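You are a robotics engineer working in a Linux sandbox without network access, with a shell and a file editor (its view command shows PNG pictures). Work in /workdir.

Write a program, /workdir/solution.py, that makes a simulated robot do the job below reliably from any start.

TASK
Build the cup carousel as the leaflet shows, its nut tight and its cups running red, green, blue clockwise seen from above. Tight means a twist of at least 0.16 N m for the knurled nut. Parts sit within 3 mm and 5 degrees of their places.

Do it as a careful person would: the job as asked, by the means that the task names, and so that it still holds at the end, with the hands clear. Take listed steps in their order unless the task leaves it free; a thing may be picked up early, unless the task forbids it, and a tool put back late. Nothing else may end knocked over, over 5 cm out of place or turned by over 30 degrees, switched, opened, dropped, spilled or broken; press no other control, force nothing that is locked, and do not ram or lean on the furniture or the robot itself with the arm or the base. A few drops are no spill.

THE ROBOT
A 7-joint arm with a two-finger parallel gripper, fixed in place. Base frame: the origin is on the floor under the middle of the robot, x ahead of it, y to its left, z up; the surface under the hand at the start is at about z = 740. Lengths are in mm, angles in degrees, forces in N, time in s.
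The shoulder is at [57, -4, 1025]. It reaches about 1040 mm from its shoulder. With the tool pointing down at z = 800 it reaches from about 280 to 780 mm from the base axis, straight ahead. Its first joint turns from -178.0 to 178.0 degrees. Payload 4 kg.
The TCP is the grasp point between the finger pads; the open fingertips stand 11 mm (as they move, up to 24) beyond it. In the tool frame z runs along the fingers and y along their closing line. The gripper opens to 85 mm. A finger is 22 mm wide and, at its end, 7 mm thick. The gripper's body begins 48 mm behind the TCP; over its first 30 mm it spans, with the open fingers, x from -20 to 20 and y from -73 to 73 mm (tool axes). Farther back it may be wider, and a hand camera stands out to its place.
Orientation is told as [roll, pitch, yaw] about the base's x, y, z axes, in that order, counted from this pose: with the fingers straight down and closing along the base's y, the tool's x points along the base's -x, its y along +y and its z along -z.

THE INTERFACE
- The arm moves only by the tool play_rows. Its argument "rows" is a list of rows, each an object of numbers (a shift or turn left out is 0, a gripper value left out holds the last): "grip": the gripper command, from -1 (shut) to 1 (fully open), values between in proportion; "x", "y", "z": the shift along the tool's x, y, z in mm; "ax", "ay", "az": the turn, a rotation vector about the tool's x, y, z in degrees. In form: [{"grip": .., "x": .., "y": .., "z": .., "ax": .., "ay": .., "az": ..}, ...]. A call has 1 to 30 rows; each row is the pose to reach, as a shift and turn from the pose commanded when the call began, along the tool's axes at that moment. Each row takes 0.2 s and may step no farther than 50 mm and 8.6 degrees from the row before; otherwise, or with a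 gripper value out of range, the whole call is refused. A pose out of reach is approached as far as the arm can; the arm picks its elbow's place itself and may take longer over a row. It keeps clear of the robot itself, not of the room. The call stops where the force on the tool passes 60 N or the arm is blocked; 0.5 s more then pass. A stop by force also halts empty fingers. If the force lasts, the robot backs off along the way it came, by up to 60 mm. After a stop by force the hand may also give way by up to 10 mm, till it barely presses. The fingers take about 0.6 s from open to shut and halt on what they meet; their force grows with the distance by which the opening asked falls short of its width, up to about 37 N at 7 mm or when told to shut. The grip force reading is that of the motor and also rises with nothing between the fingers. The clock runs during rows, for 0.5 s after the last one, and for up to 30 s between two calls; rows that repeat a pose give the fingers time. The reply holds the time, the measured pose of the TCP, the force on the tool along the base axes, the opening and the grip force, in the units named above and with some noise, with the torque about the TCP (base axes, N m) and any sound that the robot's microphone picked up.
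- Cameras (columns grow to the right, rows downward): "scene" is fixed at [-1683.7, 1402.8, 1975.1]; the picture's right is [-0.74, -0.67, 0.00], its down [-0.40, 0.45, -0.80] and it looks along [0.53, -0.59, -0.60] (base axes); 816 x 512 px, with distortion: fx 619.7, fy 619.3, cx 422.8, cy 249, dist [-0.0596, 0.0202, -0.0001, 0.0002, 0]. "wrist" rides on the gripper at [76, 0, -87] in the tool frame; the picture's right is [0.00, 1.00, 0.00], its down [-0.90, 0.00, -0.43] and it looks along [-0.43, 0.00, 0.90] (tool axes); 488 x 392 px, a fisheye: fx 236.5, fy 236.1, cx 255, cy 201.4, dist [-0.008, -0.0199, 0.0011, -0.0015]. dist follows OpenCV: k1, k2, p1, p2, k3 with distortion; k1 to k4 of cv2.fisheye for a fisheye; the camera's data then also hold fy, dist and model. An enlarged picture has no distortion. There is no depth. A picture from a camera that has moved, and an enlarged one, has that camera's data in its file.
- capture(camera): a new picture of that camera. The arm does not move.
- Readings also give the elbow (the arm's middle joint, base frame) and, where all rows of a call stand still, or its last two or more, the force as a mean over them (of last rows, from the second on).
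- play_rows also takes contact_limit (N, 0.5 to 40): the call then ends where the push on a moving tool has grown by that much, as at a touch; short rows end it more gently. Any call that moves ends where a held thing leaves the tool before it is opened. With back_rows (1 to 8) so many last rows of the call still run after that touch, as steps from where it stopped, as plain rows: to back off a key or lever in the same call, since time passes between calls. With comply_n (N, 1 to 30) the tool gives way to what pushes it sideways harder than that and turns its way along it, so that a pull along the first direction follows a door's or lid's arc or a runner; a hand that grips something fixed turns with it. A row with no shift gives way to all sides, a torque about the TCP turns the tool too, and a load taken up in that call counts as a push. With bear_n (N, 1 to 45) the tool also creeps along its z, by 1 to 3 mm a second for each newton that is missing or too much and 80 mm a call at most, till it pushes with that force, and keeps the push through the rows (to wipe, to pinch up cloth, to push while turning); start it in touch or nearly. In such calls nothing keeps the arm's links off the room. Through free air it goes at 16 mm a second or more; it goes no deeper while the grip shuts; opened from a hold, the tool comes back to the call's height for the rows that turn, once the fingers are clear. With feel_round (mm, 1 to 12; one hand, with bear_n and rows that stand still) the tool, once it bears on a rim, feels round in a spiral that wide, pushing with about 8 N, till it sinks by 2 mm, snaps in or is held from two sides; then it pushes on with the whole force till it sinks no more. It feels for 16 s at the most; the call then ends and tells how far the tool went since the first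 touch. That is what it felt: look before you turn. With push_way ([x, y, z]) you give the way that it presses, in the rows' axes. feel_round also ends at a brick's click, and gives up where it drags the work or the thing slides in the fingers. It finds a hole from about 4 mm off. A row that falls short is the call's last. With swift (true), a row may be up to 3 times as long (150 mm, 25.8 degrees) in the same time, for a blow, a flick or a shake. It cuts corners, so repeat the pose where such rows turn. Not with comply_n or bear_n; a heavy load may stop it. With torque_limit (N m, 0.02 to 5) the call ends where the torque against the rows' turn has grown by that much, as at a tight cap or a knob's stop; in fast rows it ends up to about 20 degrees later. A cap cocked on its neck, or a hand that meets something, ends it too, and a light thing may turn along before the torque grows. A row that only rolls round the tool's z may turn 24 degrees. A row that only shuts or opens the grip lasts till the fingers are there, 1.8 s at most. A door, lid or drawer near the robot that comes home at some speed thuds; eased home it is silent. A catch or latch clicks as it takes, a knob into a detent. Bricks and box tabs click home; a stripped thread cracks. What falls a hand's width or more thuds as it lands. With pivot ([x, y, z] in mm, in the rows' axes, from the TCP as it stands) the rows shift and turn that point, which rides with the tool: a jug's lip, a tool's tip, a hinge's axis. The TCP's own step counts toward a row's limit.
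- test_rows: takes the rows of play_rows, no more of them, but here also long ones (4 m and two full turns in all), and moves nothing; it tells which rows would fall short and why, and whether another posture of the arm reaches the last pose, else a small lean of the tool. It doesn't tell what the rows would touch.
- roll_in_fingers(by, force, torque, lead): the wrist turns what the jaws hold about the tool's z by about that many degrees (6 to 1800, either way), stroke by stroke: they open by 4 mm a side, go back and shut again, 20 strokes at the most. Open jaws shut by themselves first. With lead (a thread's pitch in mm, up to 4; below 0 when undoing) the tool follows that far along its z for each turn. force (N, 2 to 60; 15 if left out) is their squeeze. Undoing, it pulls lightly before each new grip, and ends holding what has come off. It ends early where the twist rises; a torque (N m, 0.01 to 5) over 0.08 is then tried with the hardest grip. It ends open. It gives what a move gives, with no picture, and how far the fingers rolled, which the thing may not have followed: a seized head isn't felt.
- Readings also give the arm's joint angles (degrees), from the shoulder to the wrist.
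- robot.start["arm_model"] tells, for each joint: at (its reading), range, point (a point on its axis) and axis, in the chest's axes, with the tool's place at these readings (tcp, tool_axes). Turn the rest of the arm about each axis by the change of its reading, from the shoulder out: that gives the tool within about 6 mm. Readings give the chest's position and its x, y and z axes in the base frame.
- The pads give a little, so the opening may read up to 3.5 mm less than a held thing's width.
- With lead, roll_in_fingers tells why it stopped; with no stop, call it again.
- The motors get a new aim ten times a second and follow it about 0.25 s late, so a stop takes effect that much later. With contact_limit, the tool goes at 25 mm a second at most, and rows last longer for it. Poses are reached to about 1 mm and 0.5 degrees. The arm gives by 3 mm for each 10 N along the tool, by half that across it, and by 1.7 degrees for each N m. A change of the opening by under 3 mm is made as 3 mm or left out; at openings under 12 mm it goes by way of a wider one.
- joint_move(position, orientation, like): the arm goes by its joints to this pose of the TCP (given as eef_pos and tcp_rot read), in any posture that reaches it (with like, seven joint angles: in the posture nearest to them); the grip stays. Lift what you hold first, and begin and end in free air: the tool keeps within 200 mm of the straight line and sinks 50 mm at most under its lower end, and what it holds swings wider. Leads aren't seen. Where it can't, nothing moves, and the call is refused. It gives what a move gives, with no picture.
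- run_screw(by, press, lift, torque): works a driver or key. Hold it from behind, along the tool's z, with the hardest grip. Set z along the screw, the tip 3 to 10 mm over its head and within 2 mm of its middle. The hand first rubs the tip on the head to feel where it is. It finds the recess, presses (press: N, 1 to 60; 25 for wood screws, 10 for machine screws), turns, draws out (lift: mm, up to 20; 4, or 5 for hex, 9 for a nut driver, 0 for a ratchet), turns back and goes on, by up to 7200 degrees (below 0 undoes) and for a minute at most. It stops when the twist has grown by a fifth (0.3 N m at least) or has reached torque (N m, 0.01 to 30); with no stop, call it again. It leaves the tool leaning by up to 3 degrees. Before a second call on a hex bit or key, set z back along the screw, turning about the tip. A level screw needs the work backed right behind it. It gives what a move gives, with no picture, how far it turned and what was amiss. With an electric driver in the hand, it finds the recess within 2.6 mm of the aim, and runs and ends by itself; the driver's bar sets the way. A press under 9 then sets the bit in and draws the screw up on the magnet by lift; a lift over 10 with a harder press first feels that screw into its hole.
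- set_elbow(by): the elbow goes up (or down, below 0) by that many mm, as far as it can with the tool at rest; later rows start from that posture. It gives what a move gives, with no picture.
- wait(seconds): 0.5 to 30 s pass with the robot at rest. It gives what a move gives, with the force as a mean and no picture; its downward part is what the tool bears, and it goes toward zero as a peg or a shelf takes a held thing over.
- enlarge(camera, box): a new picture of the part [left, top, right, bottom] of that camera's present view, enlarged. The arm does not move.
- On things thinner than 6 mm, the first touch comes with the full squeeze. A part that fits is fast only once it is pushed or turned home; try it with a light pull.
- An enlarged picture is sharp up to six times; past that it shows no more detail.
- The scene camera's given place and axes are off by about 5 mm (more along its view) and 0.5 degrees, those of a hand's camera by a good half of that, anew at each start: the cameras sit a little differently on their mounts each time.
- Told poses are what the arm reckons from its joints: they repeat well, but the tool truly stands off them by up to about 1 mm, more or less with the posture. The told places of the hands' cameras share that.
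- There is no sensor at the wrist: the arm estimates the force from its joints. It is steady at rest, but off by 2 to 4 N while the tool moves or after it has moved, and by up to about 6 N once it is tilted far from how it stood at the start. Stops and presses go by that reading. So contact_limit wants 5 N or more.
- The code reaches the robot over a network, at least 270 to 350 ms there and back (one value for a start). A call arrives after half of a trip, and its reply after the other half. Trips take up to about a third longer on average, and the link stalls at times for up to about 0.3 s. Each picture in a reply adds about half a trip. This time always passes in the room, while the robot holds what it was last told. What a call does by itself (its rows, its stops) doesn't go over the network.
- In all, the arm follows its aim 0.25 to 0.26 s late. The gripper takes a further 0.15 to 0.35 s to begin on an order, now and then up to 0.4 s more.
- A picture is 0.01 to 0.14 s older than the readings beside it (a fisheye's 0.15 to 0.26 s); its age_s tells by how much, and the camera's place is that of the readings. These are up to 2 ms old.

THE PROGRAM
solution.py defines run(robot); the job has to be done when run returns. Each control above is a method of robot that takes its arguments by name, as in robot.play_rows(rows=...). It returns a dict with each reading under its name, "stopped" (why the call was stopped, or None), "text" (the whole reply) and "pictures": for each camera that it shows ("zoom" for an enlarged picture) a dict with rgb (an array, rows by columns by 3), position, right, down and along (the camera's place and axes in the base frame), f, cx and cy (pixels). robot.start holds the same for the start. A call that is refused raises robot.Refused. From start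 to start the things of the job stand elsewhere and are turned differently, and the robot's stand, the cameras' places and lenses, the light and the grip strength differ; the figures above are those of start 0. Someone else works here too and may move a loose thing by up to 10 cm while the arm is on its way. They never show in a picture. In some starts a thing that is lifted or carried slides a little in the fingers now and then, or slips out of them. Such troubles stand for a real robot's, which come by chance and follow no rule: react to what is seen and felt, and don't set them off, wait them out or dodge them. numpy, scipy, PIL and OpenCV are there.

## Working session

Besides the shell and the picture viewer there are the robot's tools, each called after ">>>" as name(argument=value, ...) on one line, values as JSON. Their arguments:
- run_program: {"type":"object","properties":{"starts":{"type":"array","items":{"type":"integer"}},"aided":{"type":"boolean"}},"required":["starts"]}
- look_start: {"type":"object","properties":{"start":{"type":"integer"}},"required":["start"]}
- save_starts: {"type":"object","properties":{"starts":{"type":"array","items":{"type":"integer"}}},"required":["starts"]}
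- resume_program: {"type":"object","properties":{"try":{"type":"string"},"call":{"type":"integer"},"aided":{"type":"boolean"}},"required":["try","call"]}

Start 0 reads:
clock: 0.0
eef_pos: [540.7, 17.9, 998.1]
tcp_rot: [0.0, 0.0, 0.0]
contact_force: [0.0, 0.0, 0.0]
ft_torque: [0.0, 0.0, 0.0]
finger_gap: 85.3
finger_force: 0.0
joint angles: [-35.5, 46.6, -77.2, 80.7, 45.2, 87.2, 141.0]
elbow: [300.0, -184.0, 1318.0]
chest position: [-0.1, 0.1, 1024.8]
chest axes: [[1.0, 0.0, 0.0], [0.0, 1.0, 0.0], [0.0, 0.0, 1.0]]
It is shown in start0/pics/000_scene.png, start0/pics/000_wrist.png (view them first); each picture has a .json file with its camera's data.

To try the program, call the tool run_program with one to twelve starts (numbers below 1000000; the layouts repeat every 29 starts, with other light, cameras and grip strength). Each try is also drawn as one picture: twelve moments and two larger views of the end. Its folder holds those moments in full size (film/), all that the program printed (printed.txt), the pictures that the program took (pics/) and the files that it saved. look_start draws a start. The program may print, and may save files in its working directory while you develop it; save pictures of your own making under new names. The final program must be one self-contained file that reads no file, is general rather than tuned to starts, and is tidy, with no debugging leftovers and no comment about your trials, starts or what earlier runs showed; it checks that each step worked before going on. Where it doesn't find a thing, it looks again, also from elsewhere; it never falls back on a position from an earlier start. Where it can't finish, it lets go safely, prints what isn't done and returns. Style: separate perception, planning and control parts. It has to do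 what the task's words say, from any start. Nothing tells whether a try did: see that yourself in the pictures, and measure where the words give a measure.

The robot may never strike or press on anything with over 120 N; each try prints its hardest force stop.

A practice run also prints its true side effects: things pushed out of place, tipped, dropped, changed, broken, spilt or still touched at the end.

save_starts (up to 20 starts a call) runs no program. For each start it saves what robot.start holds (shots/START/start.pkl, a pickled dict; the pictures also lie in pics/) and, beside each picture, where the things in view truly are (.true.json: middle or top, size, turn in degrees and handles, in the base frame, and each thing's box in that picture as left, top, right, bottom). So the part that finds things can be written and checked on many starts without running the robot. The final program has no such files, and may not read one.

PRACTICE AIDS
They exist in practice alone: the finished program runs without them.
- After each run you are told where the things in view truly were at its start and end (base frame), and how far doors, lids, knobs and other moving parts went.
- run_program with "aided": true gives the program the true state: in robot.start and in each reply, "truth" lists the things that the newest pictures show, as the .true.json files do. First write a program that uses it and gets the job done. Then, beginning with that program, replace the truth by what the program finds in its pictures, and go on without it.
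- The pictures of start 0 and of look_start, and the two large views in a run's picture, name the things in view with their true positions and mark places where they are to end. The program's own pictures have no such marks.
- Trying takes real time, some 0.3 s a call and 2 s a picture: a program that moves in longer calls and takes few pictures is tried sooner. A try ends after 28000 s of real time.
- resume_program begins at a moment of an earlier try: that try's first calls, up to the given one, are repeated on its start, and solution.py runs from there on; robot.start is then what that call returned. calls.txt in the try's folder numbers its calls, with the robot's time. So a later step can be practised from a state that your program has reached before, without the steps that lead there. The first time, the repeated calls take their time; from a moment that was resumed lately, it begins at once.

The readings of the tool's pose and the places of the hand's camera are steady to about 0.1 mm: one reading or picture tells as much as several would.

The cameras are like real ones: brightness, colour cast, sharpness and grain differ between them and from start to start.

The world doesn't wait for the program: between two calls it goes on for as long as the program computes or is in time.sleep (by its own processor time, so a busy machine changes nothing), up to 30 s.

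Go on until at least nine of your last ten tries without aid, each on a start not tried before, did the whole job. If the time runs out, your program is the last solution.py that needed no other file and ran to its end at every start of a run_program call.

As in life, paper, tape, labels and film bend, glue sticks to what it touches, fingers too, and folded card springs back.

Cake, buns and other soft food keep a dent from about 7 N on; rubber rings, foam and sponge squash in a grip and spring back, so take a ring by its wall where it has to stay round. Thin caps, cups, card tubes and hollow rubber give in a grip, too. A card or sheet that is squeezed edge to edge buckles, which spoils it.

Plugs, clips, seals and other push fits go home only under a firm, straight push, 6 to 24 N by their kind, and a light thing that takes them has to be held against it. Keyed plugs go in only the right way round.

```bash
cd /workdir; ls -laR . | head -50; cat start0/pics/*.json; nproc; python3 -V; pip list 2>/dev/null
```

```text
.:
total 16
drwxr-xr-x  4 agent agent 4096 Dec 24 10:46 .
drwxr-xr-x 22 root  root  4096 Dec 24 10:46 ..
drwxr-xr-x  2 agent agent 4096 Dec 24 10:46 pics
drwxr-xr-x  3 agent agent 4096 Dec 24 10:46 start0

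./pics:
total 8
drwxr-xr-x 2 agent agent 4096 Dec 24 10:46 .
drwxr-xr-x 4 agent agent 4096 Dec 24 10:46 ..

./start0:
total 12
drwxr-xr-x 3 agent agent 4096 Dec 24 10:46 .
drwxr-xr-x 4 agent agent 4096 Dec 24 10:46 ..
drwxr-xr-x 2 agent agent 4096 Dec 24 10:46 pics

./start0/pics:
total 848
drwxr-xr-x 2 agent agent   4096 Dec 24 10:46 .
drwxr-xr-x 3 agent agent   4096 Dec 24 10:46 ..
-rw-r--r-- 1 agent agent    277 Jan  1  1970 000_scene.json
-rw-r--r-- 1 agent agent 608828 Jan  1  1970 000_scene.png
-rw-r--r-- 1 agent agent    269 Jan  1  1970 000_wrist.json
-rw-r--r-- 1 agent agent 240712 Jan  1  1970 000_wrist.png
{"position": [-1683.7, 1402.8, 1975.1], "right": [-0.7436, -0.6686, 0.0], "down": [-0.4023, 0.4474, -0.7987], "along": [0.534, -0.594, -0.6017], "f": 619.7, "cx": 422.8, "cy": 249.0, "fy": 619.3, "dist": [-0.0596, 0.0202, -0.0001, 0.0002, 0], "model": "radial", "age_s": 0.056}{"position": [464.5, 18.0, 1084.3], "right": [-0.0007, 1.0, 0.0001], "down": [0.9022, 0.0005, 0.4315], "along": [0.4315, 0.0003, -0.9022], "f": 236.5, "cx": 255.0, "cy": 201.4, "fy": 236.1, "dist": [-0.008, -0.0199, 0.0011, -0.0015], "model": "fisheye", "age_s": 0.227}2
Python 3.13.15
```

View /workdir/start0/pics/000_scene.png

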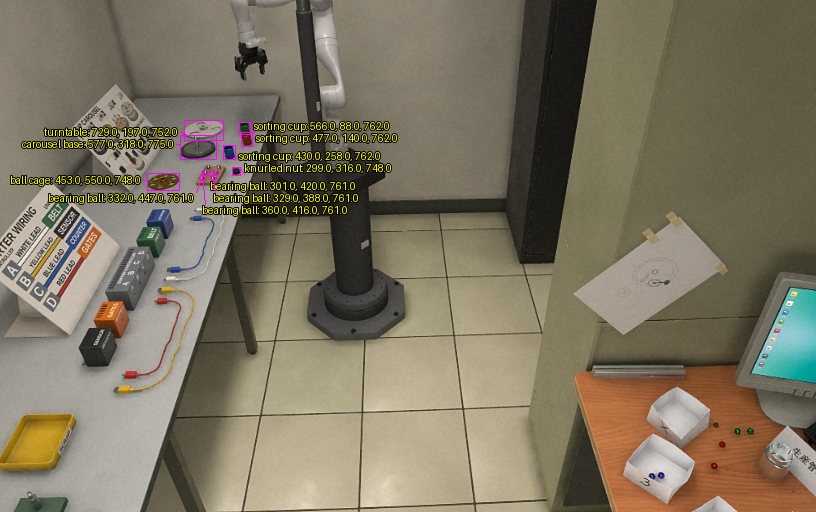

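View /workdir/start0/pics/000_wrist.png

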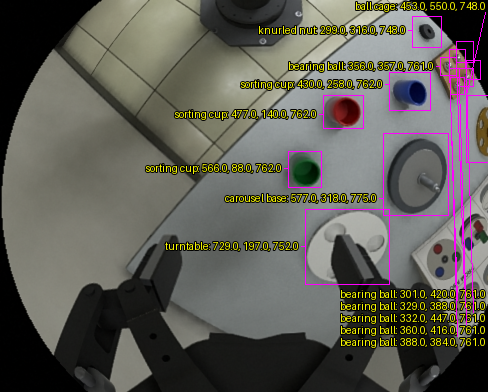

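>>> save_starts(starts=[0,1,2,3,4,5,6,7,8,9,10,11,12,13,14,15,16,17,18,19])

```text
shots/0: start.pkl, pics/000_scene.true.json, pics/000_wrist.true.json
shots/1: start.pkl, pics/000_scene.true.json, pics/000_wrist.true.json
shots/2: start.pkl, pics/000_scene.true.json, pics/000_wrist.true.json
shots/3: start.pkl, pics/000_scene.true.json, pics/000_wrist.true.json
shots/4: start.pkl, pics/000_scene.true.json, pics/000_wrist.true.json
shots/5: start.pkl, pics/000_scene.true.json, pics/000_wrist.true.json
shots/6: start.pkl, pics/000_scene.true.json, pics/000_wrist.true.json
shots/7: start.pkl, pics/000_scene.true.json, pics/000_wrist.true.json
shots/8: start.pkl, pics/000_scene.true.json, pics/000_wrist.true.json
shots/9: start.pkl, pics/000_scene.true.json, pics/000_wrist.true.json
shots/10: start.pkl, pics/000_scene.true.json, pics/000_wrist.true.json
shots/11: start.pkl, pics/000_scene.true.json, pics/000_wrist.true.json
shots/12: start.pkl, pics/000_scene.true.json, pics/000_wrist.true.json
shots/13: start.pkl, pics/000_scene.true.json, pics/000_wrist.true.json
shots/14: start.pkl, pics/000_scene.true.json, pics/000_wrist.true.json
shots/15: start.pkl, pics/000_scene.true.json, pics/000_wrist.true.json
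shots/16: start.pkl, pics/000_scene.true.json, pics/000_wrist.true.json
shots/17: start.pkl, pics/000_scene.true.json, pics/000_wrist.true.json
shots/18: start.pkl, pics/000_scene.true.json, pics/000_wrist.true.json
shots/19: start.pkl, pics/000_scene.true.json, pics/000_wrist.true.json
```

```bash
cd /workdir; ls -R shots | head -30; cat shots/0/pics/*scene.true.json; python3 -c "
import pickle
s=pickle.load(open('shots/0/start.pkl','rb'))
for k,v in s.items():
    if k!='pictures': print(k,v)
for k,v in s['pictures'].items():
    print(k,{a:b for a,b in v.items() if a!='rgb'})
import cv2,scipy,numpy;print(cv2.__version__,scipy.__version__,numpy.__version__)
"
```

```text
shots:
0
1
10
11
12
13
14
15
16
17
18
19
2
3
4
5
6
7
8
9

shots/0:
pics
start.pkl

shots/0/pics:
000_scene.json
000_scene.png
000_scene.true.json
{"time_s": 0.0, "things": [{"name": "carousel base", "centre": [577.0, 318.0, 775.0], "size": [143.0, 144.0, 70.0], "yaw": -132.0, "tilt": 0, "foot_top_z": [740.0, 810.0], "box": [180, 135, 216, 159]}, {"name": "ball cage", "centre": [453.0, 550.0, 748.0], "size": [118.0, 118.0, 16.0], "yaw": -44.0, "tilt": 0, "foot_top_z": [740.0, 755.0], "box": [147, 173, 179, 190]}, {"name": "bearing ball", "centre": [301.0, 420.0, 761.0], "size": [20.0, 20.0, 20.0], "yaw": -49.0, "tilt": 0, "foot_top_z": [751.0, 771.0], "box": [210, 175, 216, 180]}, {"name": "bearing ball", "centre": [329.0, 388.0, 761.0], "size": [20.0, 20.0, 20.0], "yaw": -49.0, "tilt": 0, "foot_top_z": [751.0, 771.0], "box": [213, 170, 218, 175]}, {"name": "bearing ball", "centre": [356.0, 357.0, 761.0], "size": [20.0, 20.0, 20.0], "yaw": -49.0, "tilt": 0, "foot_top_z": [751.0, 771.0]}, {"name": "bearing ball", "centre": [332.0, 447.0, 761.0], "size": [20.0, 20.0, 20.0], "yaw": -49.0, "tilt": 0, "foot_top_z":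 [751.0, 771.0], "box": [200, 175, 205, 180]}, {"name": "bearing ball", "centre": [360.0, 416.0, 761.0], "size": [20.0, 20.0, 20.0], "yaw": -49.0, "tilt": 0, "foot_top_z": [751.0, 771.0], "box": [202, 170, 208, 175]}, {"name": "bearing ball", "centre": [388.0, 384.0, 761.0], "size": [20.0, 20.0, 20.0], "yaw": -49.0, "tilt": 0, "foot_top_z": [751.0, 771.0]}, {"name": "turntable", "centre": [729.0, 197.0, 752.0], "size": [168.0, 168.0, 24.0], "yaw": -48.0, "tilt": 0, "foot_top_z": [740.0, 764.0], "box": [184, 120, 223, 140]}, {"name": "sorting cup", "centre": [477.0, 140.0, 762.0], "size": [40.0, 40.0, 45.0], "yaw": 80.0, "tilt": 0, "foot_top_z": [740.0, 785.0], "box": [241, 132, 252, 146]}, {"name": "sorting cup", "centre": [566.0, 88.0, 762.0], "size": [40.0, 40.0, 45.0], "yaw": 165.0, "tilt": 0, "foot_top_z": [740.0, 785.0], "box": [239, 122, 250, 134]}, {"name": "sorting cup", "centre": [430.0, 258.0, 762.0], "size": [40.0, 40.0, 45.0], "yaw": -156.0, "tilt": 0, "foot_top_z": [740.0, 785.0], "box": [223, 145, 235, 159]}, {"name": "knurled nut", "centre": [299.0, 316.0, 748.0], "size": [30.0, 29.0, 16.0], "yaw": 38.0, "tilt": 0, "foot_top_z": [740.0, 756.0], "box": [232, 167, 240, 175]}]}stopped None
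text clock: 0.0
eef_pos: [540.7, 17.9, 998.1]
tcp_rot: [0.0, 0.0, 0.0]
contact_force: [0.0, 0.0, 0.0]
ft_torque: [0.0, 0.0, 0.0]
finger_gap: 85.3
finger_force: 0.0
joint angles: [-35.5, 46.6, -77.2, 80.7, 45.2, 87.2, 141.0]
elbow: [300.0, -184.0, 1318.0]
chest position: [-0.1, 0.1, 1024.8]
chest axes: [[1.0, 0.0, 0.0], [0.0, 1.0, 0.0], [0.0, 0.0, 1.0]]
clock 0.0
eef_pos [540.7, 17.9, 998.1]
tcp_rot [0.0, 0.0, 0.0]
contact_force [0.0, 0.0, 0.0]
ft_torque [0.0, 0.0, 0.0]
finger_gap 85.3
finger_force 0.0
joint angles [-35.5, 46.6, -77.2, 80.7, 45.2, 87.2, 141.0]
elbow [300.0, -184.0, 1318.0]
chest position [-0.1, 0.1, 1024.8]
chest axes [[1.0, 0.0, 0.0], [0.0, 1.0, 0.0], [0.0, 0.0, 1.0]]
arm_model {'at': [-35.5, 46.65, -77.23, 80.74, 45.23, 87.22, 140.96], 'range': [[-175.0, 175.0], [-126.0, 126.0], [-175.0, 175.0], [2.0, 145.0], [-175.0, 175.0], [-117.0, 117.0], [-175.0, 175.0]], 'point': [[60.0, 0.0, -128.4], [56.9, -4.4, 0.0], [177.7, -98.4, 144.4], [299.6, -183.6, 293.4], [458.7, -48.9, 287.9], [540.8, 17.8, 282.8], [540.8, 18.0, 115.3]], 'axis': [[0.0, 0.0, 1.0], [0.5807, 0.8141, 0.0], [-0.592, 0.4222, -0.6865], [-0.4168, 0.5687, 0.7091], [-0.7762, -0.6287, 0.0481], [-0.6294, 0.777, 0.0], [-0.0003, -0.0002, 1.0]], 'slides': [False, False, False, False, False, False, False], 'tcp': [540.8, 18.0, -26.7], 'tool_axes': [[-1.0, 0.0005, -0.0003], [0.0005, 1.0, 0.0002], [0.0003, 0.0002, -1.0]]}
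scene {'position': array([-1683.7,  1402.8,  1975.1]), 'right': array([-0.7436, -0.6686,  0.    ]), 'down': array([-0.4023,  0.4474, -0.7987]), 'along': array([ 0.534 , -0.594 , -0.6017]), 'f': 619.7, 'cx': 422.8, 'cy': 249.0, 'fy': 619.3, 'dist': array([-0.0596,  0.0202, -0.0001,  0.0002,  0.    ]), 'model': 'radial', 'age_s': 0.056}
wrist {'position': array([ 464.5,   18. , 1084.3]), 'right': array([-7.e-04,  1.e+00,  1.e-04]), 'down': array([9.022e-01, 5.000e-04, 4.315e-01]), 'along': array([ 4.315e-01,  3.000e-04, -9.022e-01]), 'f': 236.5, 'cx': 255.0, 'cy': 201.4, 'fy': 236.1, 'dist': array([-0.008 , -0.0199,  0.0011, -0.0015]), 'model': 'fisheye', 'age_s': 0.227}
4.12.0 1.16.1 2.3.5
```

>>> save_starts(starts=[20,21,22,23,24,25,26,27,28])

```text
shots/20: start.pkl, pics/000_scene.true.json, pics/000_wrist.true.json
shots/21: start.pkl, pics/000_scene.true.json, pics/000_wrist.true.json
shots/22: start.pkl, pics/000_scene.true.json, pics/000_wrist.true.json
shots/23: start.pkl, pics/000_scene.true.json, pics/000_wrist.true.json
shots/24: start.pkl, pics/000_scene.true.json, pics/000_wrist.true.json
shots/25: start.pkl, pics/000_scene.true.json, pics/000_wrist.true.json
shots/26: start.pkl, pics/000_scene.true.json, pics/000_wrist.true.json
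shots/27: start.pkl, pics/000_scene.true.json, pics/000_wrist.true.json
shots/28: start.pkl, pics/000_scene.true.json, pics/000_wrist.true.json
```

```bash
cd /workdir; cat > /tmp/m.py <<'E'
import pickle,json,cv2,numpy as np
ims=[];ws=[]
for i in range(20):
    s=pickle.load(open(f'shots/{i}/start.pkl','rb'))
    t=json.load(open(f'shots/{i}/pics/000_scene.true.json'))['things']
    print(i,s['eef_pos'],s['tcp_rot'],s['joint angles'],s['pictures']['scene']['position'],s['pictures']['scene']['rgb'].shape,s['pictures']['wrist']['rgb'].shape,s['pictures']['wrist']['position'],s['pictures']['wrist']['model'])
    print('    ',[(x['name'][:9],[int(v) for v in x['centre']],int(x['yaw'])) for x in t if x['name']!='bearing ball'], sum(x['name']=='bearing ball' for x in t))
    ims.append(s['pictures']['scene']['rgb'][...,::-1]);ws.append(s['pictures']['wrist']['rgb'][...,::-1])
cv2.imwrite('/tmp/a.png',np.vstack([np.hstack(ims[i*2:i*2+2]) for i in range(3)]))
cv2.imwrite('/tmp/b.png',np.vstack([np.hstack(ws[i*4:i*4+4]) for i in range(4)]))
E
python3 /tmp/m.py
```

```text
0 [540.7, 17.9, 998.1] [0.0, 0.0, 0.0] [-35.5, 46.6, -77.2, 80.7, 45.2, 87.2, 141.0] [-1683.7  1402.8  1975.1] (512, 816, 3) (392, 488, 3) [ 464.5   18.  1084.3] fisheye
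     [('carousel ', [577, 318, 775], -132), ('ball cage', [453, 550, 748], -44), ('turntable', [729, 197, 752], -48), ('sorting c', [477, 140, 762], 80), ('sorting c', [566, 88, 762], 165), ('sorting c', [430, 258, 762], -156), ('knurled n', [299, 316, 748], 38)] 6
1 [435.7, 146.5, 1092.6] [0.0, 0.0, 0.0] [-22.1, 23.6, -65.5, 82.2, 21.4, 87.7, 137.6] [-2409.5  1196.5  1867.6] (512, 816, 3) (392, 488, 3) [ 359.2  146.7 1178.6] fisheye
     [('carousel ', [558, 304, 775], -133), ('ball cage', [444, 508, 748], 29), ('turntable', [745, 174, 752], -46), ('sorting c', [621, 13, 762], 175), ('sorting c', [433, 227, 762], 50), ('sorting c', [229, 425, 762], 83), ('knurled n', [487, 146, 748], -25), ('ball rest', [327, 280, 747], -46)] 6
2 [349.5, 232.6, 1094.3] [0.0, 0.0, 0.0] [25.3, 8.8, -15.8, 88.3, 2.4, 83.2, 138.7] [1704.1 1911.6 2179.8] (512, 816, 3) (392, 488, 3) [ 273.2  232.8 1180.2] fisheye
     [('carousel ', [646, -123, 775], -137), ('ball cage', [854, -32, 748], -121), ('turntable', [391, -337, 752], -28), ('sorting c', [471, -119, 762], -139), ('sorting c', [559, -25, 762], -12), ('sorting c', [754, 205, 762], 117), ('knurled n', [678, -289, 748], 36)] 5
3 [472.0, 257.0, 1071.7] [0.0, 0.0, 0.0] [19.0, 25.8, -21.5, 70.3, 9.2, 85.5, 140.8] [-2092.3  1282.7  1444.3] (512, 816, 3) (392, 488, 3) [ 395.4  257.  1157.5] fisheye
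     [('carousel ', [591, 356, 775], -140), ('ball cage', [442, 624, 748], -36), ('turntable', [885, 286, 752], 119), ('sorting c', [602, 140, 762], 138), ('sorting c', [434, 284, 762], 70), ('sorting c', [527, 480, 762], -107), ('knurled n', [573, 213, 748], 10), ('ball rest', [350, 480, 747], -36)] 6
4 [18.5, 458.6, 1013.0] [-0.1, -0.1, 0.0] [94.3, 22.4, -1.1, 84.5, 0.5, 73.2, 84.6] [-1511.3  1387.   1801.5] (512, 816, 3) (392, 488, 3) [ -57.6  458.7 1098.8] fisheye
     [('carousel ', [488, 556, 775], 133), ('ball cage', [363, 665, 748], 41), ('turntable', [603, 317, 752], -146), ('sorting c', [330, 441, 762], 121), ('sorting c', [466, 236, 762], -125), ('sorting c', [294, 361, 762], 178), ('knurled n', [570, 470, 748], -138), ('ball rest', [231, 580, 747], -45), ('white plu', [87, 710, 747], -45), ('blue plug', [53, 746, 747], -45)] 6
5 [229.4, 398.3, 1070.0] [0.0, 0.0, 0.0] [65.7, 16.9, -1.5, 81.8, 0.4, 81.2, 112.8] [-1284.   1088.7  2080.2] (512, 816, 3) (392, 488, 3) [ 153.3  398.6 1156.1] fisheye
     [('carousel ', [598, 437, 775], -45), ('ball cage', [530, 612, 748], 133), ('turntable', [795, 282, 752], -24), ('sorting c', [641, 109, 762], -40), ('sorting c', [536, 255, 762], -44), ('sorting c', [347, 668, 762], 108), ('knurled n', [494, 303, 748], -43), ('ball rest', [373, 514, 747], -33), ('white plu', [229, 639, 747], -45), ('blue plug', [195, 676, 747], -45)] 6
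6 [210.2, 408.5, 1042.6] [-0.1, 0.1, 0.0] [70.2, 18.0, 0.8, 85.5, -0.3, 76.7, 110.6] [ -38.4 -908.1 2238. ] (512, 816, 3) (392, 488, 3) [ 134.3  408.4 1128.5] fisheye
     [('carousel ', [560, 400, 775], 140), ('ball cage', [417, 549, 748], 133), ('turntable', [652, 208, 752], -56), ('sorting c', [486, 137, 762], 4), ('sorting c', [845, 91, 762], -125), ('sorting c', [310, 511, 762], -115), ('knurled n', [574, 61, 748], 51), ('ball rest', [298, 335, 747], -35), ('white plu', [158, 568, 747], -45), ('blue plug', [124, 605, 747], -45)] 6
7 [75.1, 453.5, 986.2] [0.0, 0.0, 0.1] [85.9, 22.8, -3.0, 89.2, 1.3, 68.1, 90.9] [-1760.3  1002.6  1509.4] (512, 816, 3) (392, 488, 3) [  -1.4  453.6 1072.2] fisheye
     [('carousel ', [529, 318, 775], -43), ('ball cage', [553, 608, 748], -156), ('turntable', [796, 339, 752], -25), ('sorting c', [636, 426, 762], 49), ('sorting c', [758, 155, 762], -34), ('sorting c', [328, 488, 762], -166), ('knurled n', [661, 151, 748], 132), ('white plu', [229, 710, 747], -45), ('blue plug', [195, 746, 747], -45), ('ball rest', [424, 531, 747], -50)] 6
8 [289.1, 350.5, 1025.9] [0.0, 0.0, -0.1] [56.6, 16.4, -0.1, 90.8, 0.0, 72.8, 123.3] [-1292.3  2408.6  1235.4] (512, 816, 3) (392, 488, 3) [ 213.   350.7 1112.2] fisheye
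     [('carousel ', [526, 253, 775], -92), ('ball cage', [726, 451, 748], -144), ('turntable', [640, 35, 752], -89), ('sorting c', [709, -135, 762], 95), ('sorting c', [562, -96, 762], 154), ('sorting c', [775, 637, 762], -152), ('knurled n', [510, 87, 748], -167), ('ball rest', [538, 451, 747], -112)] 6
9 [236.3, 394.5, 999.4] [0.0, 0.0, 0.1] [64.8, 19.3, -1.4, 91.7, 0.6, 69.0, 113.8] [-2026.4  1315.2  1432.9] (512, 816, 3) (392, 488, 3) [ 159.9  394.6 1085.4] fisheye
     [('carousel ', [570, 393, 775], -46), ('ball cage', [466, 541, 748], 79), ('turntable', [704, 241, 752], -44), ('sorting c', [591, 162, 762], -48), ('sorting c', [480, 182, 762], -33), ('sorting c', [495, 285, 762], -12), ('knurled n', [660, 67, 748], 134), ('ball rest', [315, 401, 747], -51), ('white plu', [193, 604, 747], -45), ('blue plug', [159, 640, 747], -45)] 6
10 [274.3, 369.3, 1053.9] [0.0, 0.0, 0.0] [58.3, 16.5, -2.0, 85.4, 0.6, 78.0, 119.7] [-2381.2   511.1  1221.2] (512, 816, 3) (392, 488, 3) [ 198.   369.1 1139.5] fisheye
     [('carousel ', [548, 411, 775], 43), ('ball cage', [427, 682, 748], 82), ('turntable', [724, 236, 752], 143), ('sorting c', [408, 345, 762], -19), ('sorting c', [518, 251, 762], -122), ('sorting c', [239, 682, 762], -49), ('knurled n', [270, 472, 748], 1), ('ball rest', [354, 546, 747], -40)] 6
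11 [440.8, -131.6, 1065.2] [0.0, 0.0, 0.0] [-0.6, 13.1, 24.0, 88.8, -5.4, 79.2, -154.9] [-2436.3   625.7  1889.6] (512, 816, 3) (392, 488, 3) [ 364.5 -131.6 1151.1] fisheye
     [('carousel ', [632, 150, 775], -45), ('ball cage', [510, 48, 748], 142), ('turntable', [852, 1, 752], 71), ('sorting c', [680, 312, 762], 76), ('sorting c', [668, -104, 762], 177), ('sorting c', [529, 395, 762], 175), ('knurled n', [716, -171, 748], -46)] 6
12 [174.7, 424.7, 1013.5] [0.0, 0.1, 0.0] [72.2, 19.8, -3.4, 88.5, 1.1, 71.8, 104.2] [-2033.    775.7  1183.1] (512, 816, 3) (392, 488, 3) [  98.3  424.6 1099.6] fisheye
     [('carousel ', [526, 522, 775], -53), ('ball cage', [279, 765, 748], -57), ('turntable', [678, 272, 752], 115), ('sorting c', [362, 359, 762], -140), ('sorting c', [509, 214, 762], 104), ('sorting c', [310, 471, 762], 28), ('knurled n', [509, 361, 748], 39), ('ball rest', [356, 586, 747], -52), ('white plu', [123, 745, 747], -45)] 5
13 [161.4, 430.5, 1035.2] [0.0, 0.0, 0.0] [77.4, 19.1, 1.2, 85.3, -0.4, 75.7, 103.8] [-1982.3   753.5  1176.9] (512, 816, 3) (392, 488, 3) [  85.1  430.5 1120.8] fisheye
     [('carousel ', [599, 386, 775], -111), ('ball cage', [434, 586, 748], 99), ('turntable', [760, 214, 752], 141), ('sorting c', [574, 177, 762], -112), ('sorting c', [721, 55, 762], 42), ('sorting c', [293, 744, 762], 160), ('knurled n', [477, 200, 748], 92), ('ball rest', [289, 445, 747], -23), ('white plu', [158, 639, 747], -45), ('blue plug', [124, 676, 747], -45)] 6
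14 [96.3, 444.7, 1051.9] [0.0, 0.0, -0.2] [83.6, 19.2, -2.3, 82.0, 0.8, 78.8, 93.9] [-1888.8  1046.2  1174.5] (512, 816, 3) (392, 488, 3) [  19.8  444.8 1137.6] fisheye
     [('carousel ', [547, 490, 775], -75), ('ball cage', [403, 712, 748], 142), ('turntable', [798, 202, 752], -76), ('sorting c', [666, 82, 762], 180), ('sorting c', [509, 265, 762], 125), ('sorting c', [237, 660, 762], 6), ('knurled n', [695, 319, 748], 38), ('ball rest', [307, 469, 747], -32), ('white plu', [158, 710, 747], -45), ('blue plug', [124, 746, 747], -45)] 6
15 [81.6, 440.4, 986.1] [0.0, 0.0, -0.1] [86.1, 21.1, -1.3, 91.7, 0.5, 67.2, 92.4] [-1847.7  2021.1  1896.9] (512, 816, 3) (392, 488, 3) [   5.2  440.6 1072.5] fisheye
     [('carousel ', [599, 492, 775], 131), ('ball cage', [409, 707, 748], 177), ('turntable', [704, 304, 752], -138), ('sorting c', [524, 269, 762], 129), ('sorting c', [720, 132, 762], -93), ('sorting c', [257, 612, 762], 57), ('knurled n', [488, 425, 748], 83), ('white plu', [193, 674, 747], -45), ('blue plug', [159, 711, 747], -45), ('ball rest', [380, 392, 747], -49)] 6
16 [434.0, 153.3, 1084.5] [0.0, 0.0, 0.0] [-20.4, 23.2, -63.5, 83.5, 20.7, 85.9, 137.3] [-2010.8  1290.7  1522.1] (512, 816, 3) (392, 488, 3) [ 357.5  153.4 1170.1] fisheye
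     [('carousel ', [505, 333, 775], -124), ('ball cage', [428, 541, 748], -61), ('turntable', [715, 153, 752], -52), ('sorting c', [605, 55, 762], 69), ('sorting c', [528, 101, 762], 88), ('sorting c', [378, 665, 762], -93), ('knurled n', [650, -20, 748], 92), ('ball rest', [350, 267, 747], -49)] 6
17 [234.1, 395.9, 1049.3] [0.0, 0.0, 0.0] [65.1, 17.4, -1.4, 85.1, 0.4, 77.5, 113.5] [-1245.4  1359.3  2006.1] (512, 816, 3) (392, 488, 3) [ 157.7  395.8 1135.1] fisheye
     [('carousel ', [453, 390, 775], 12), ('ball cage', [383, 640, 748], -45), ('turntable', [663, 212, 752], -111), ('sorting c', [406, 231, 762], 87), ('sorting c', [534, 116, 762], -48), ('sorting c', [248, 705, 762], -83), ('knurled n', [608, 473, 748], -93), ('ball rest', [265, 489, 747], -70), ('white plu', [123, 674, 747], -45)] 6
18 [455.7, -97.4, 1029.9] [0.0, 0.0, 0.1] [12.7, 15.9, 35.1, 93.3, -9.5, 73.7, -155.9] [ 473.7 -499.2 2319.3] (512, 816, 3) (392, 488, 3) [ 379.3  -97.4 1116. ] fisheye
     [('carousel ', [587, 308, 775], 161), ('ball cage', [390, 576, 748], 82), ('turntable', [808, 97, 752], -48), ('sorting c', [621, 80, 762], -119), ('sorting c', [557, 128, 762], -110), ('sorting c', [296, 336, 762], -154), ('knurled n', [577, -3, 748], 120), ('ball rest', [397, 244, 747], -38)] 6
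19 [538.4, 72.8, 1001.0] [0.0, 0.0, 0.1] [-22.3, 36.0, -54.7, 80.0, 29.3, 78.8, 147.3] [-2445.    588.1  1244.4] (512, 816, 3) (392, 488, 3) [ 462.2   72.6 1087.1] fisheye
     [('carousel ', [455, 469, 775], -45), ('ball cage', [332, 674, 748], -49), ('turntable', [618, 342, 752], -34), ('sorting c', [560, 172, 762], 176), ('sorting c', [574, 511, 762], -149), ('sorting c', [299, 433, 762], -44), ('knurled n', [508, 258, 748], 16)] 2
```

View /tmp/a.png

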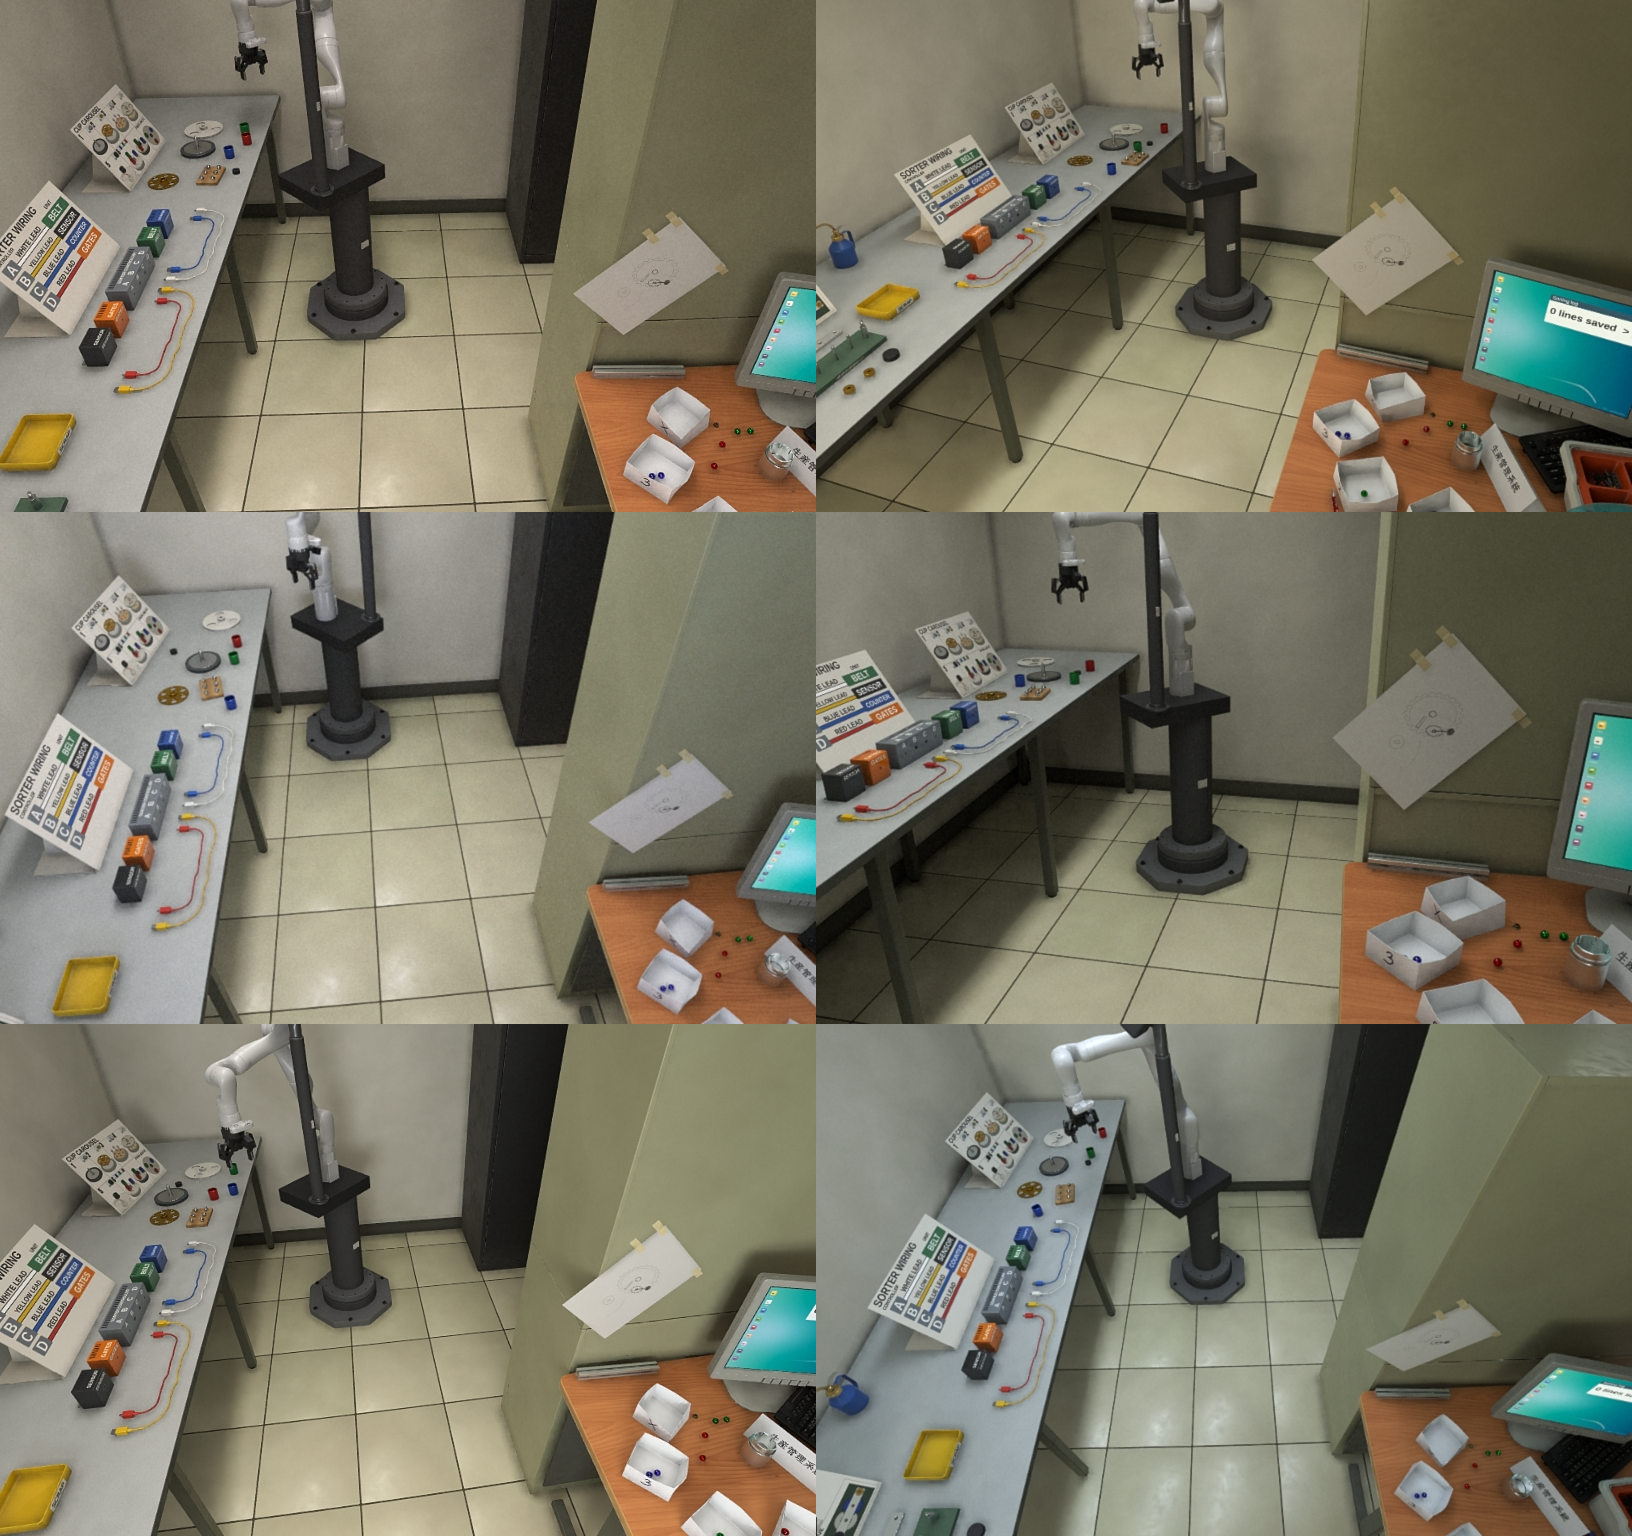

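View /tmp/b.png

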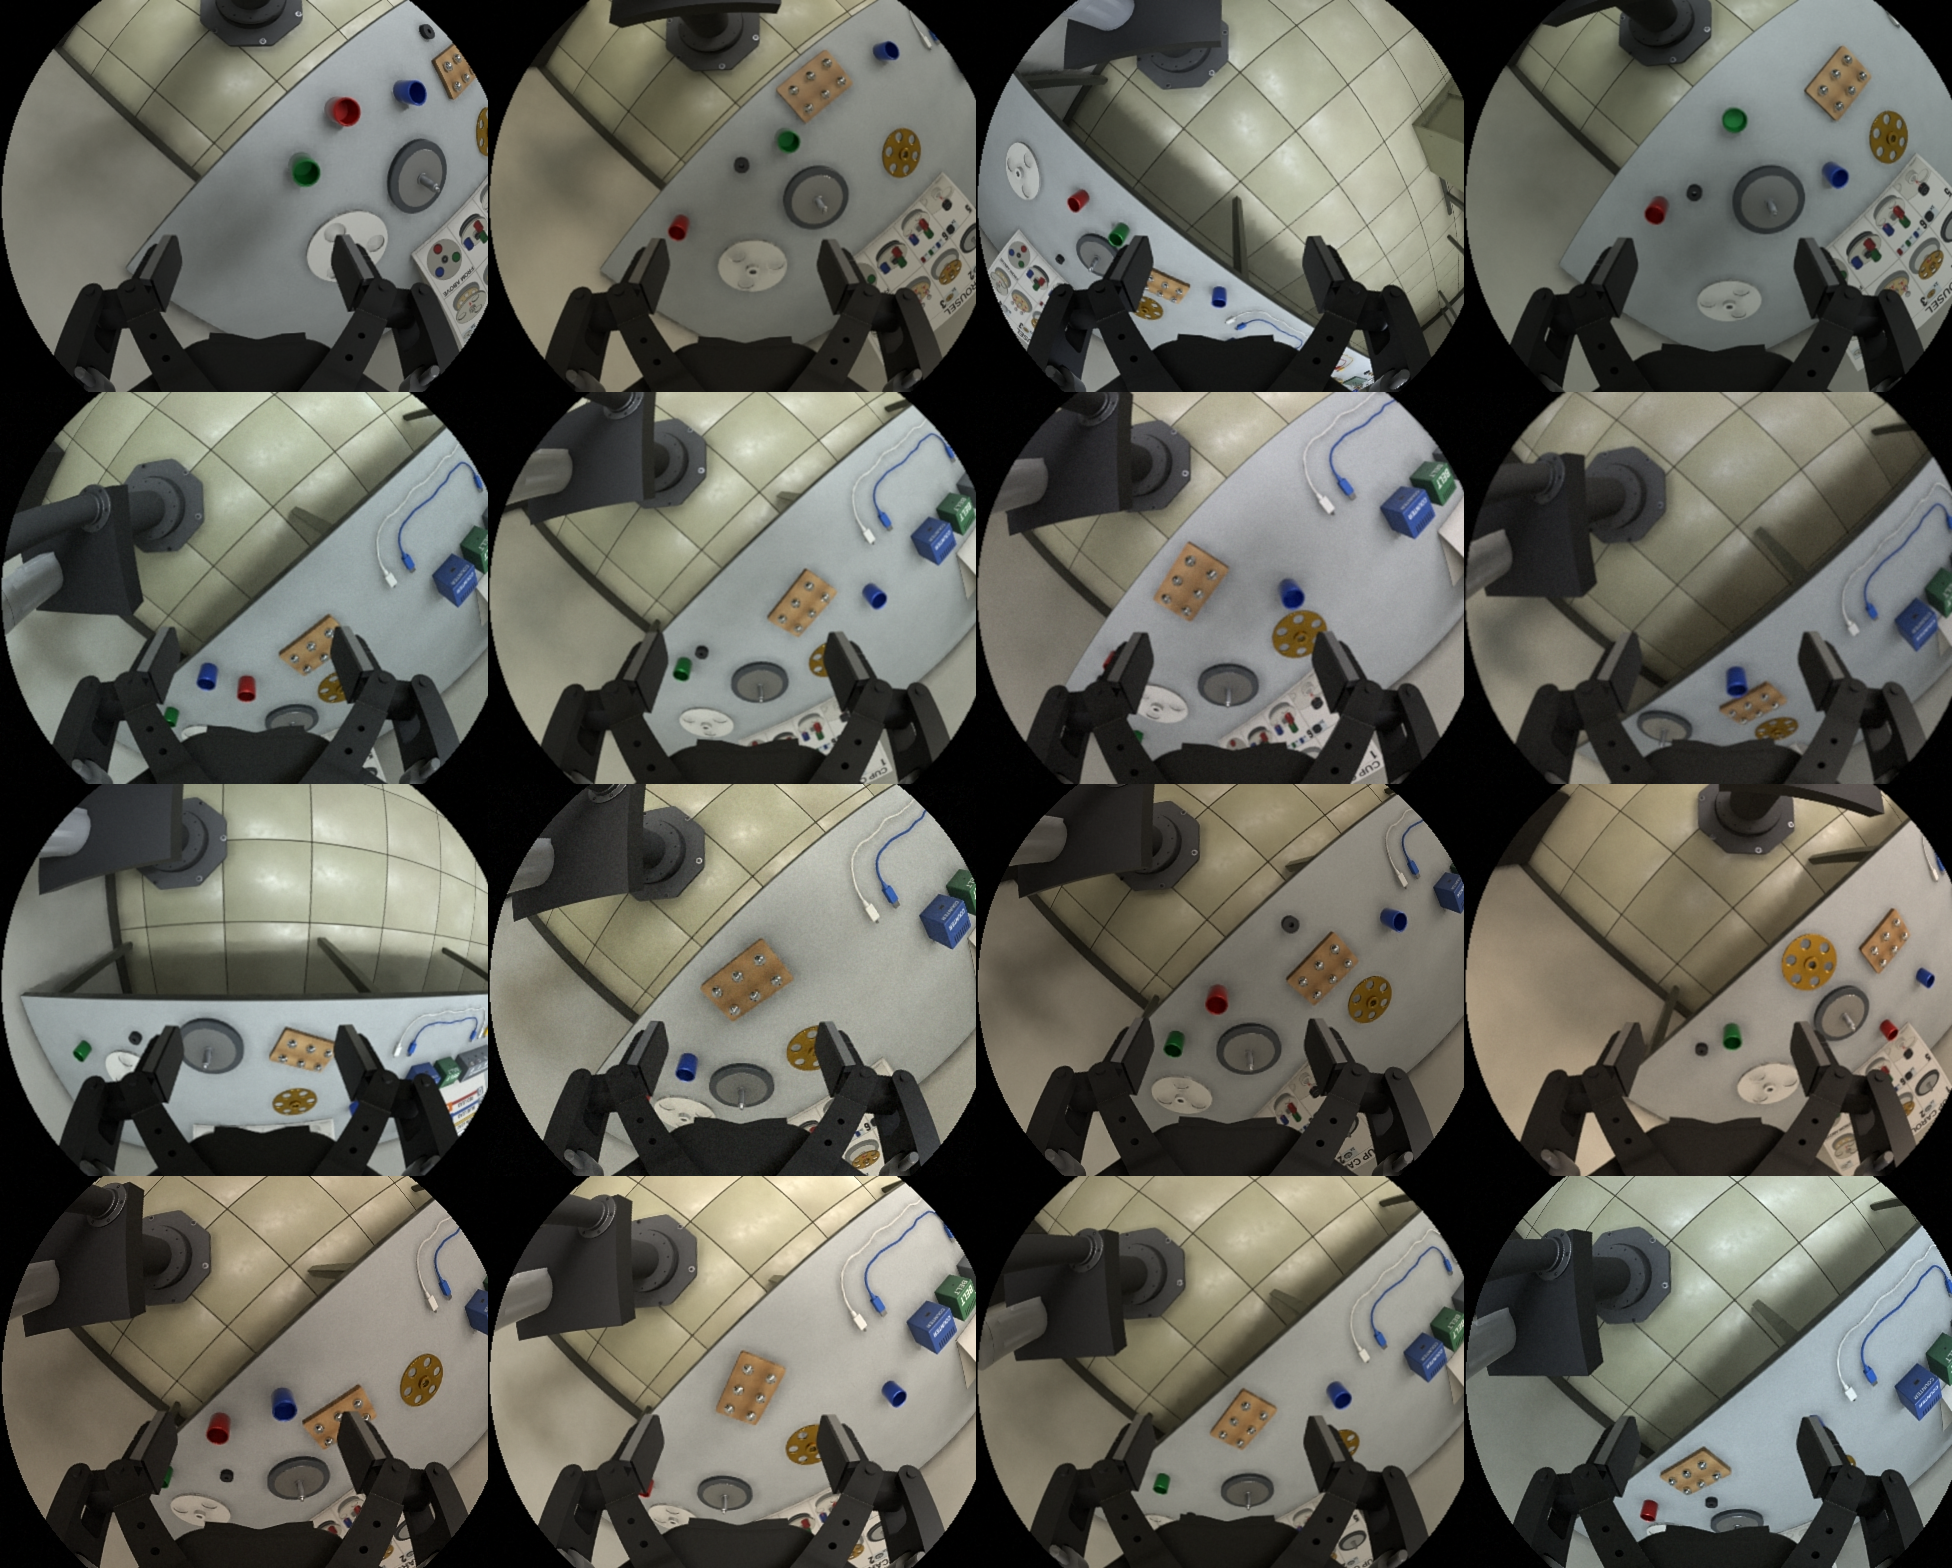

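```bash
cd /workdir; mkdir -p dev; cat > dev/base.py <<'E'
import numpy as np, cv2
from scipy.spatial.transform import Rotation as Rot
R0=np.diag([-1.,1.,-1.])
def rotm(rpy): return Rot.from_euler('xyz',rpy,degrees=True).as_matrix()@R0
class Arm:
    def __init__(s,robot): s.r=robot; s.last=robot.start
    @property
    def p(s): return np.array(s.last['eef_pos'],float)
    @property
    def R(s): return rotm(s.last['tcp_rot'])
    def call(s,name,**k):
        o=getattr(s.r,name)(**k)
        if 'eef_pos' in o: s.last=o
        return o
    def go(s,p,R=None,grip=None,step=40,**k):
        R=s.R if R is None else R
        while True:
            d=s.R.T@(np.array(p,float)-s.p); w=Rot.from_matrix(s.R.T@R).as_rotvec(degrees=True)
            n=int(max(1,np.ceil(np.linalg.norm(d)/step),np.ceil(np.linalg.norm(w)/8)))
            rows=[]
            for i in range(1,min(n,30)+1):
                a=d*i/n;b=w*i/n
                r=dict(x=a[0],y=a[1],z=a[2],ax=b[0],ay=b[1],az=b[2])
                r={u:float(v) for u,v in r.items()}
                if grip is not None: r['grip']=grip
                rows.append(r)
            o=s.call('play_rows',rows=rows,**k)
            if n<=30 or o['stopped']: return o
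def save(name,pic): cv2.imwrite(name+'.png',pic['rgb'][...,::-1])
E
cat dev/base.py > solution.py; cat >> solution.py <<'E'
def run(robot):
    a=Arm(robot)
    print(robot.start['truth'])
    o=robot.enlarge(camera='scene',box=[60,75,196,205]); save('z_leaf',o['pictures']['zoom'])
    print({k:v for k,v in o['pictures']['zoom'].items() if k!='rgb'},o['pictures']['zoom']['rgb'].shape, o['text'])
    o=robot.enlarge(camera='scene',box=[135,110,271,200]); save('z_parts',o['pictures']['zoom'])
    o=a.go([560,330,1000],rotm([0,0,45])); print(o['text'], o['pictures'].keys())
    o=a.go([600,380,1000],rotm([0,-25,45])); print(o['text'], o['pictures'].keys())
    o=robot.capture(camera='wrist'); save('w1',o['pictures']['wrist']); print(o['text'])
    o=robot.enlarge(camera='wrist',box=[130,60,380,280]); save('z1',o['pictures']['zoom'])
    print({k:v for k,v in o['pictures']['zoom'].items() if k!='rgb'},o['pictures']['zoom']['rgb'].shape, o['text'])
    o=a.go([600,380,1000],rotm([0,-40,45])); print(o['text'], o['pictures'].keys())
    o=robot.capture(camera='wrist'); save('w2',o['pictures']['wrist']); print(o['text'])
    o=robot.enlarge(camera='wrist',box=[130,60,380,280]); save('z2',o['pictures']['zoom'])
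E
```

```text
(no output)
```

>>> run_program(starts=[0], aided=true)

```text
start 0: the program ran to its end; ended at 9 s after 9 calls; force stops 0; side effects: none; picture: runs/003_start0/film.png
truly, at the start (base frame, mm): carousel base middle [577.0, 318.0, 775.0], turned -132.0 degrees; ball cage middle [453.0, 550.0, 748.0], turned -44.0 degrees; bearing ball middle [301.0, 420.0, 761.0], turned -49.0 degrees; bearing ball middle [329.0, 388.0, 761.0], turned -49.0 degrees; bearing ball middle [356.0, 357.0, 761.0], turned -49.0 degrees; bearing ball middle [332.0, 447.0, 761.0], turned -49.0 degrees; bearing ball middle [360.0, 416.0, 761.0], turned -49.0 degrees; bearing ball middle [388.0, 384.0, 761.0], turned -49.0 degrees; turntable middle [729.0, 197.0, 752.0], turned -48.0 degrees; sorting cup middle [477.0, 140.0, 762.0], turned 80.0 degrees; sorting cup middle [566.0, 88.0, 762.0], turned 165.0 degrees; sorting cup middle [430.0, 258.0, 762.0], turned -156.0 degrees; knurled nut middle [299.0, 316.0, 748.0], turned 38.0 degrees
truly, at the end (base frame, mm): carousel base middle [577.0, 318.0, 775.0], turned -132.0 degrees; ball cage middle [453.0, 550.0, 748.0], turned -44.0 degrees; bearing ball middle [301.0, 420.0, 761.0], turned -49.0 degrees; bearing ball middle [329.0, 388.0, 761.0], turned -49.0 degrees; bearing ball middle [332.0, 447.0, 761.0], turned -49.0 degrees; bearing ball middle [360.0, 416.0, 761.0], turned -49.0 degrees; turntable middle [729.0, 197.0, 752.0], turned -48.0 degrees; sorting cup middle [477.0, 140.0, 762.0], turned 80.0 degrees; sorting cup middle [566.0, 88.0, 762.0], turned 165.0 degrees; sorting cup middle [430.0, 258.0, 762.0], turned -156.0 degrees; knurled nut middle [299.0, 316.0, 748.0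], turned 38.0 degrees; leaflet middle [687.0, 586.0, 873.0], turned -47.0 degrees; ball rest middle [344.0, 402.0, 747.0], turned -49.0 degrees
 'tilt': 0, 'foot_top_z': [740.0, 764.0]}, {'name': 'sorting cup', 'centre': [477.0, 140.0, 762.0], 'size': [40.0, 40.0, 45.0], 'yaw': 80.0, 'tilt': 0, 'foot_top_z': [740.0, 785.0]}, {'name': 'sorting cup', 'centre': [566.0, 88.0, 762.0], 'size': [40.0, 40.0, 45.0], 'yaw': 165.0, 'tilt': 0, 'foot_top_z': [740.0, 785.0]}, {'name': 'sorting cup', 'centre': [430.0, 258.0, 762.0], 'size': [40.0, 40.0, 45.0], 'yaw': -156.0, 'tilt': 0, 'foot_top_z': [740.0, 785.0]}, {'name': 'knurled nut', 'centre': [299.0, 316.0, 748.0], 'size': [30.0, 29.0, 16.0], 'yaw': 38.0, 'tilt': 0, 'foot_top_z': [740.0, 756.0]}]
{'position': array([-1683.7,  1402.8,  1975.1]), 'right': array([-0.7436, -0.6686,  0.    ]), 'down': array([-0.4023,  0.4474, -0.7987]), 'along': array([ 0.534 , -0.594 , -0.6017]), 'f': 2364.5, 'cx': 1552.3, 'cy': 679.4, 'age_s': 0.068} (510, 816, 3) 3.82 times; it has an f, cx and cy of its own
clock: 3.5
eef_pos: [560.3, 330.3, 999.6]
tcp_rot: [0.2, 0.2, 44.9]
contact_force: [1.0, -0.2, -1.4]
ft_torque: [-0.02, 0.14, 0.02]
finger_gap: 85.3
finger_force: 0.0
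joint angles: [11.6, 58.0, -73.9, 49.7, 55.4, 99.5, 165.3]
elbow: [408.0, 62.0, 1253.0]
joints allow a turn about the tool's z of: [360.0, -10.0]
chest position: [-0.1, 0.1, 1024.8]
chest axes: [[1.0, 0.0001, 0.0], [-0.0001, 1.0, 0.0], [0.0, 0.0, 1.0]] dict_keys([])
clock: 5.1
eef_pos: [599.4, 380.3, 1000.9]
tcp_rot: [-0.3, -25.3, 45.2]
contact_force: [1.3, 1.5, 0.1]
ft_torque: [-0.22, 0.32, 0.02]
finger_gap: 85.3
finger_force: 0.0
joint angles: [0.4, 54.4, -77.5, 73.0, 63.7, 67.3, 153.5]
elbow: [397.9, -7.9, 1275.1]
joints allow a turn about the tool's z of: [360.0, -20.0]
chest position: [-0.1, 0.1, 1024.8]
chest axes: [[1.0, 0.0, 0.0], [0.0, 1.0, 0.0], [0.0, 0.0, 1.0]] dict_keys([])
taken
{'position': array([ 524.8,  305. , 1046.1]), 'right': array([-0.7087,  0.7055, -0.0045]), 'down': array([0.4434, 0.4503, 0.775 ]), 'along': array([ 0.5488,  0.5472, -0.632 ]), 'f': 351.3, 'cx': 243.8, 'cy': 314.0, 'age_s': 0.212} (488, 488, 3) 1.49 times; it has an f, cx and cy of its own
clock: 7.6
eef_pos: [599.7, 380.1, 1000.0]
tcp_rot: [-0.2, -39.9, 45.4]
contact_force: [0.9, -0.1, 1.0]
ft_torque: [-0.01, 0.23, 0.09]
finger_gap: 85.3
finger_force: 0.0
joint angles: [-8.7, 51.6, -77.4, 91.4, 76.9, 46.2, 138.4]
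elbow: [380.2, -60.1, 1291.0]
joints allow a turn about the tool's z of: [360.0, -40.0]
chest position: [-0.2, 0.1, 1024.8]
chest axes: [[1.0, 0.0, 0.0], [0.0, 1.0, 0.0], [0.0, 0.0, 1.0]] dict_keys([])
taken
```

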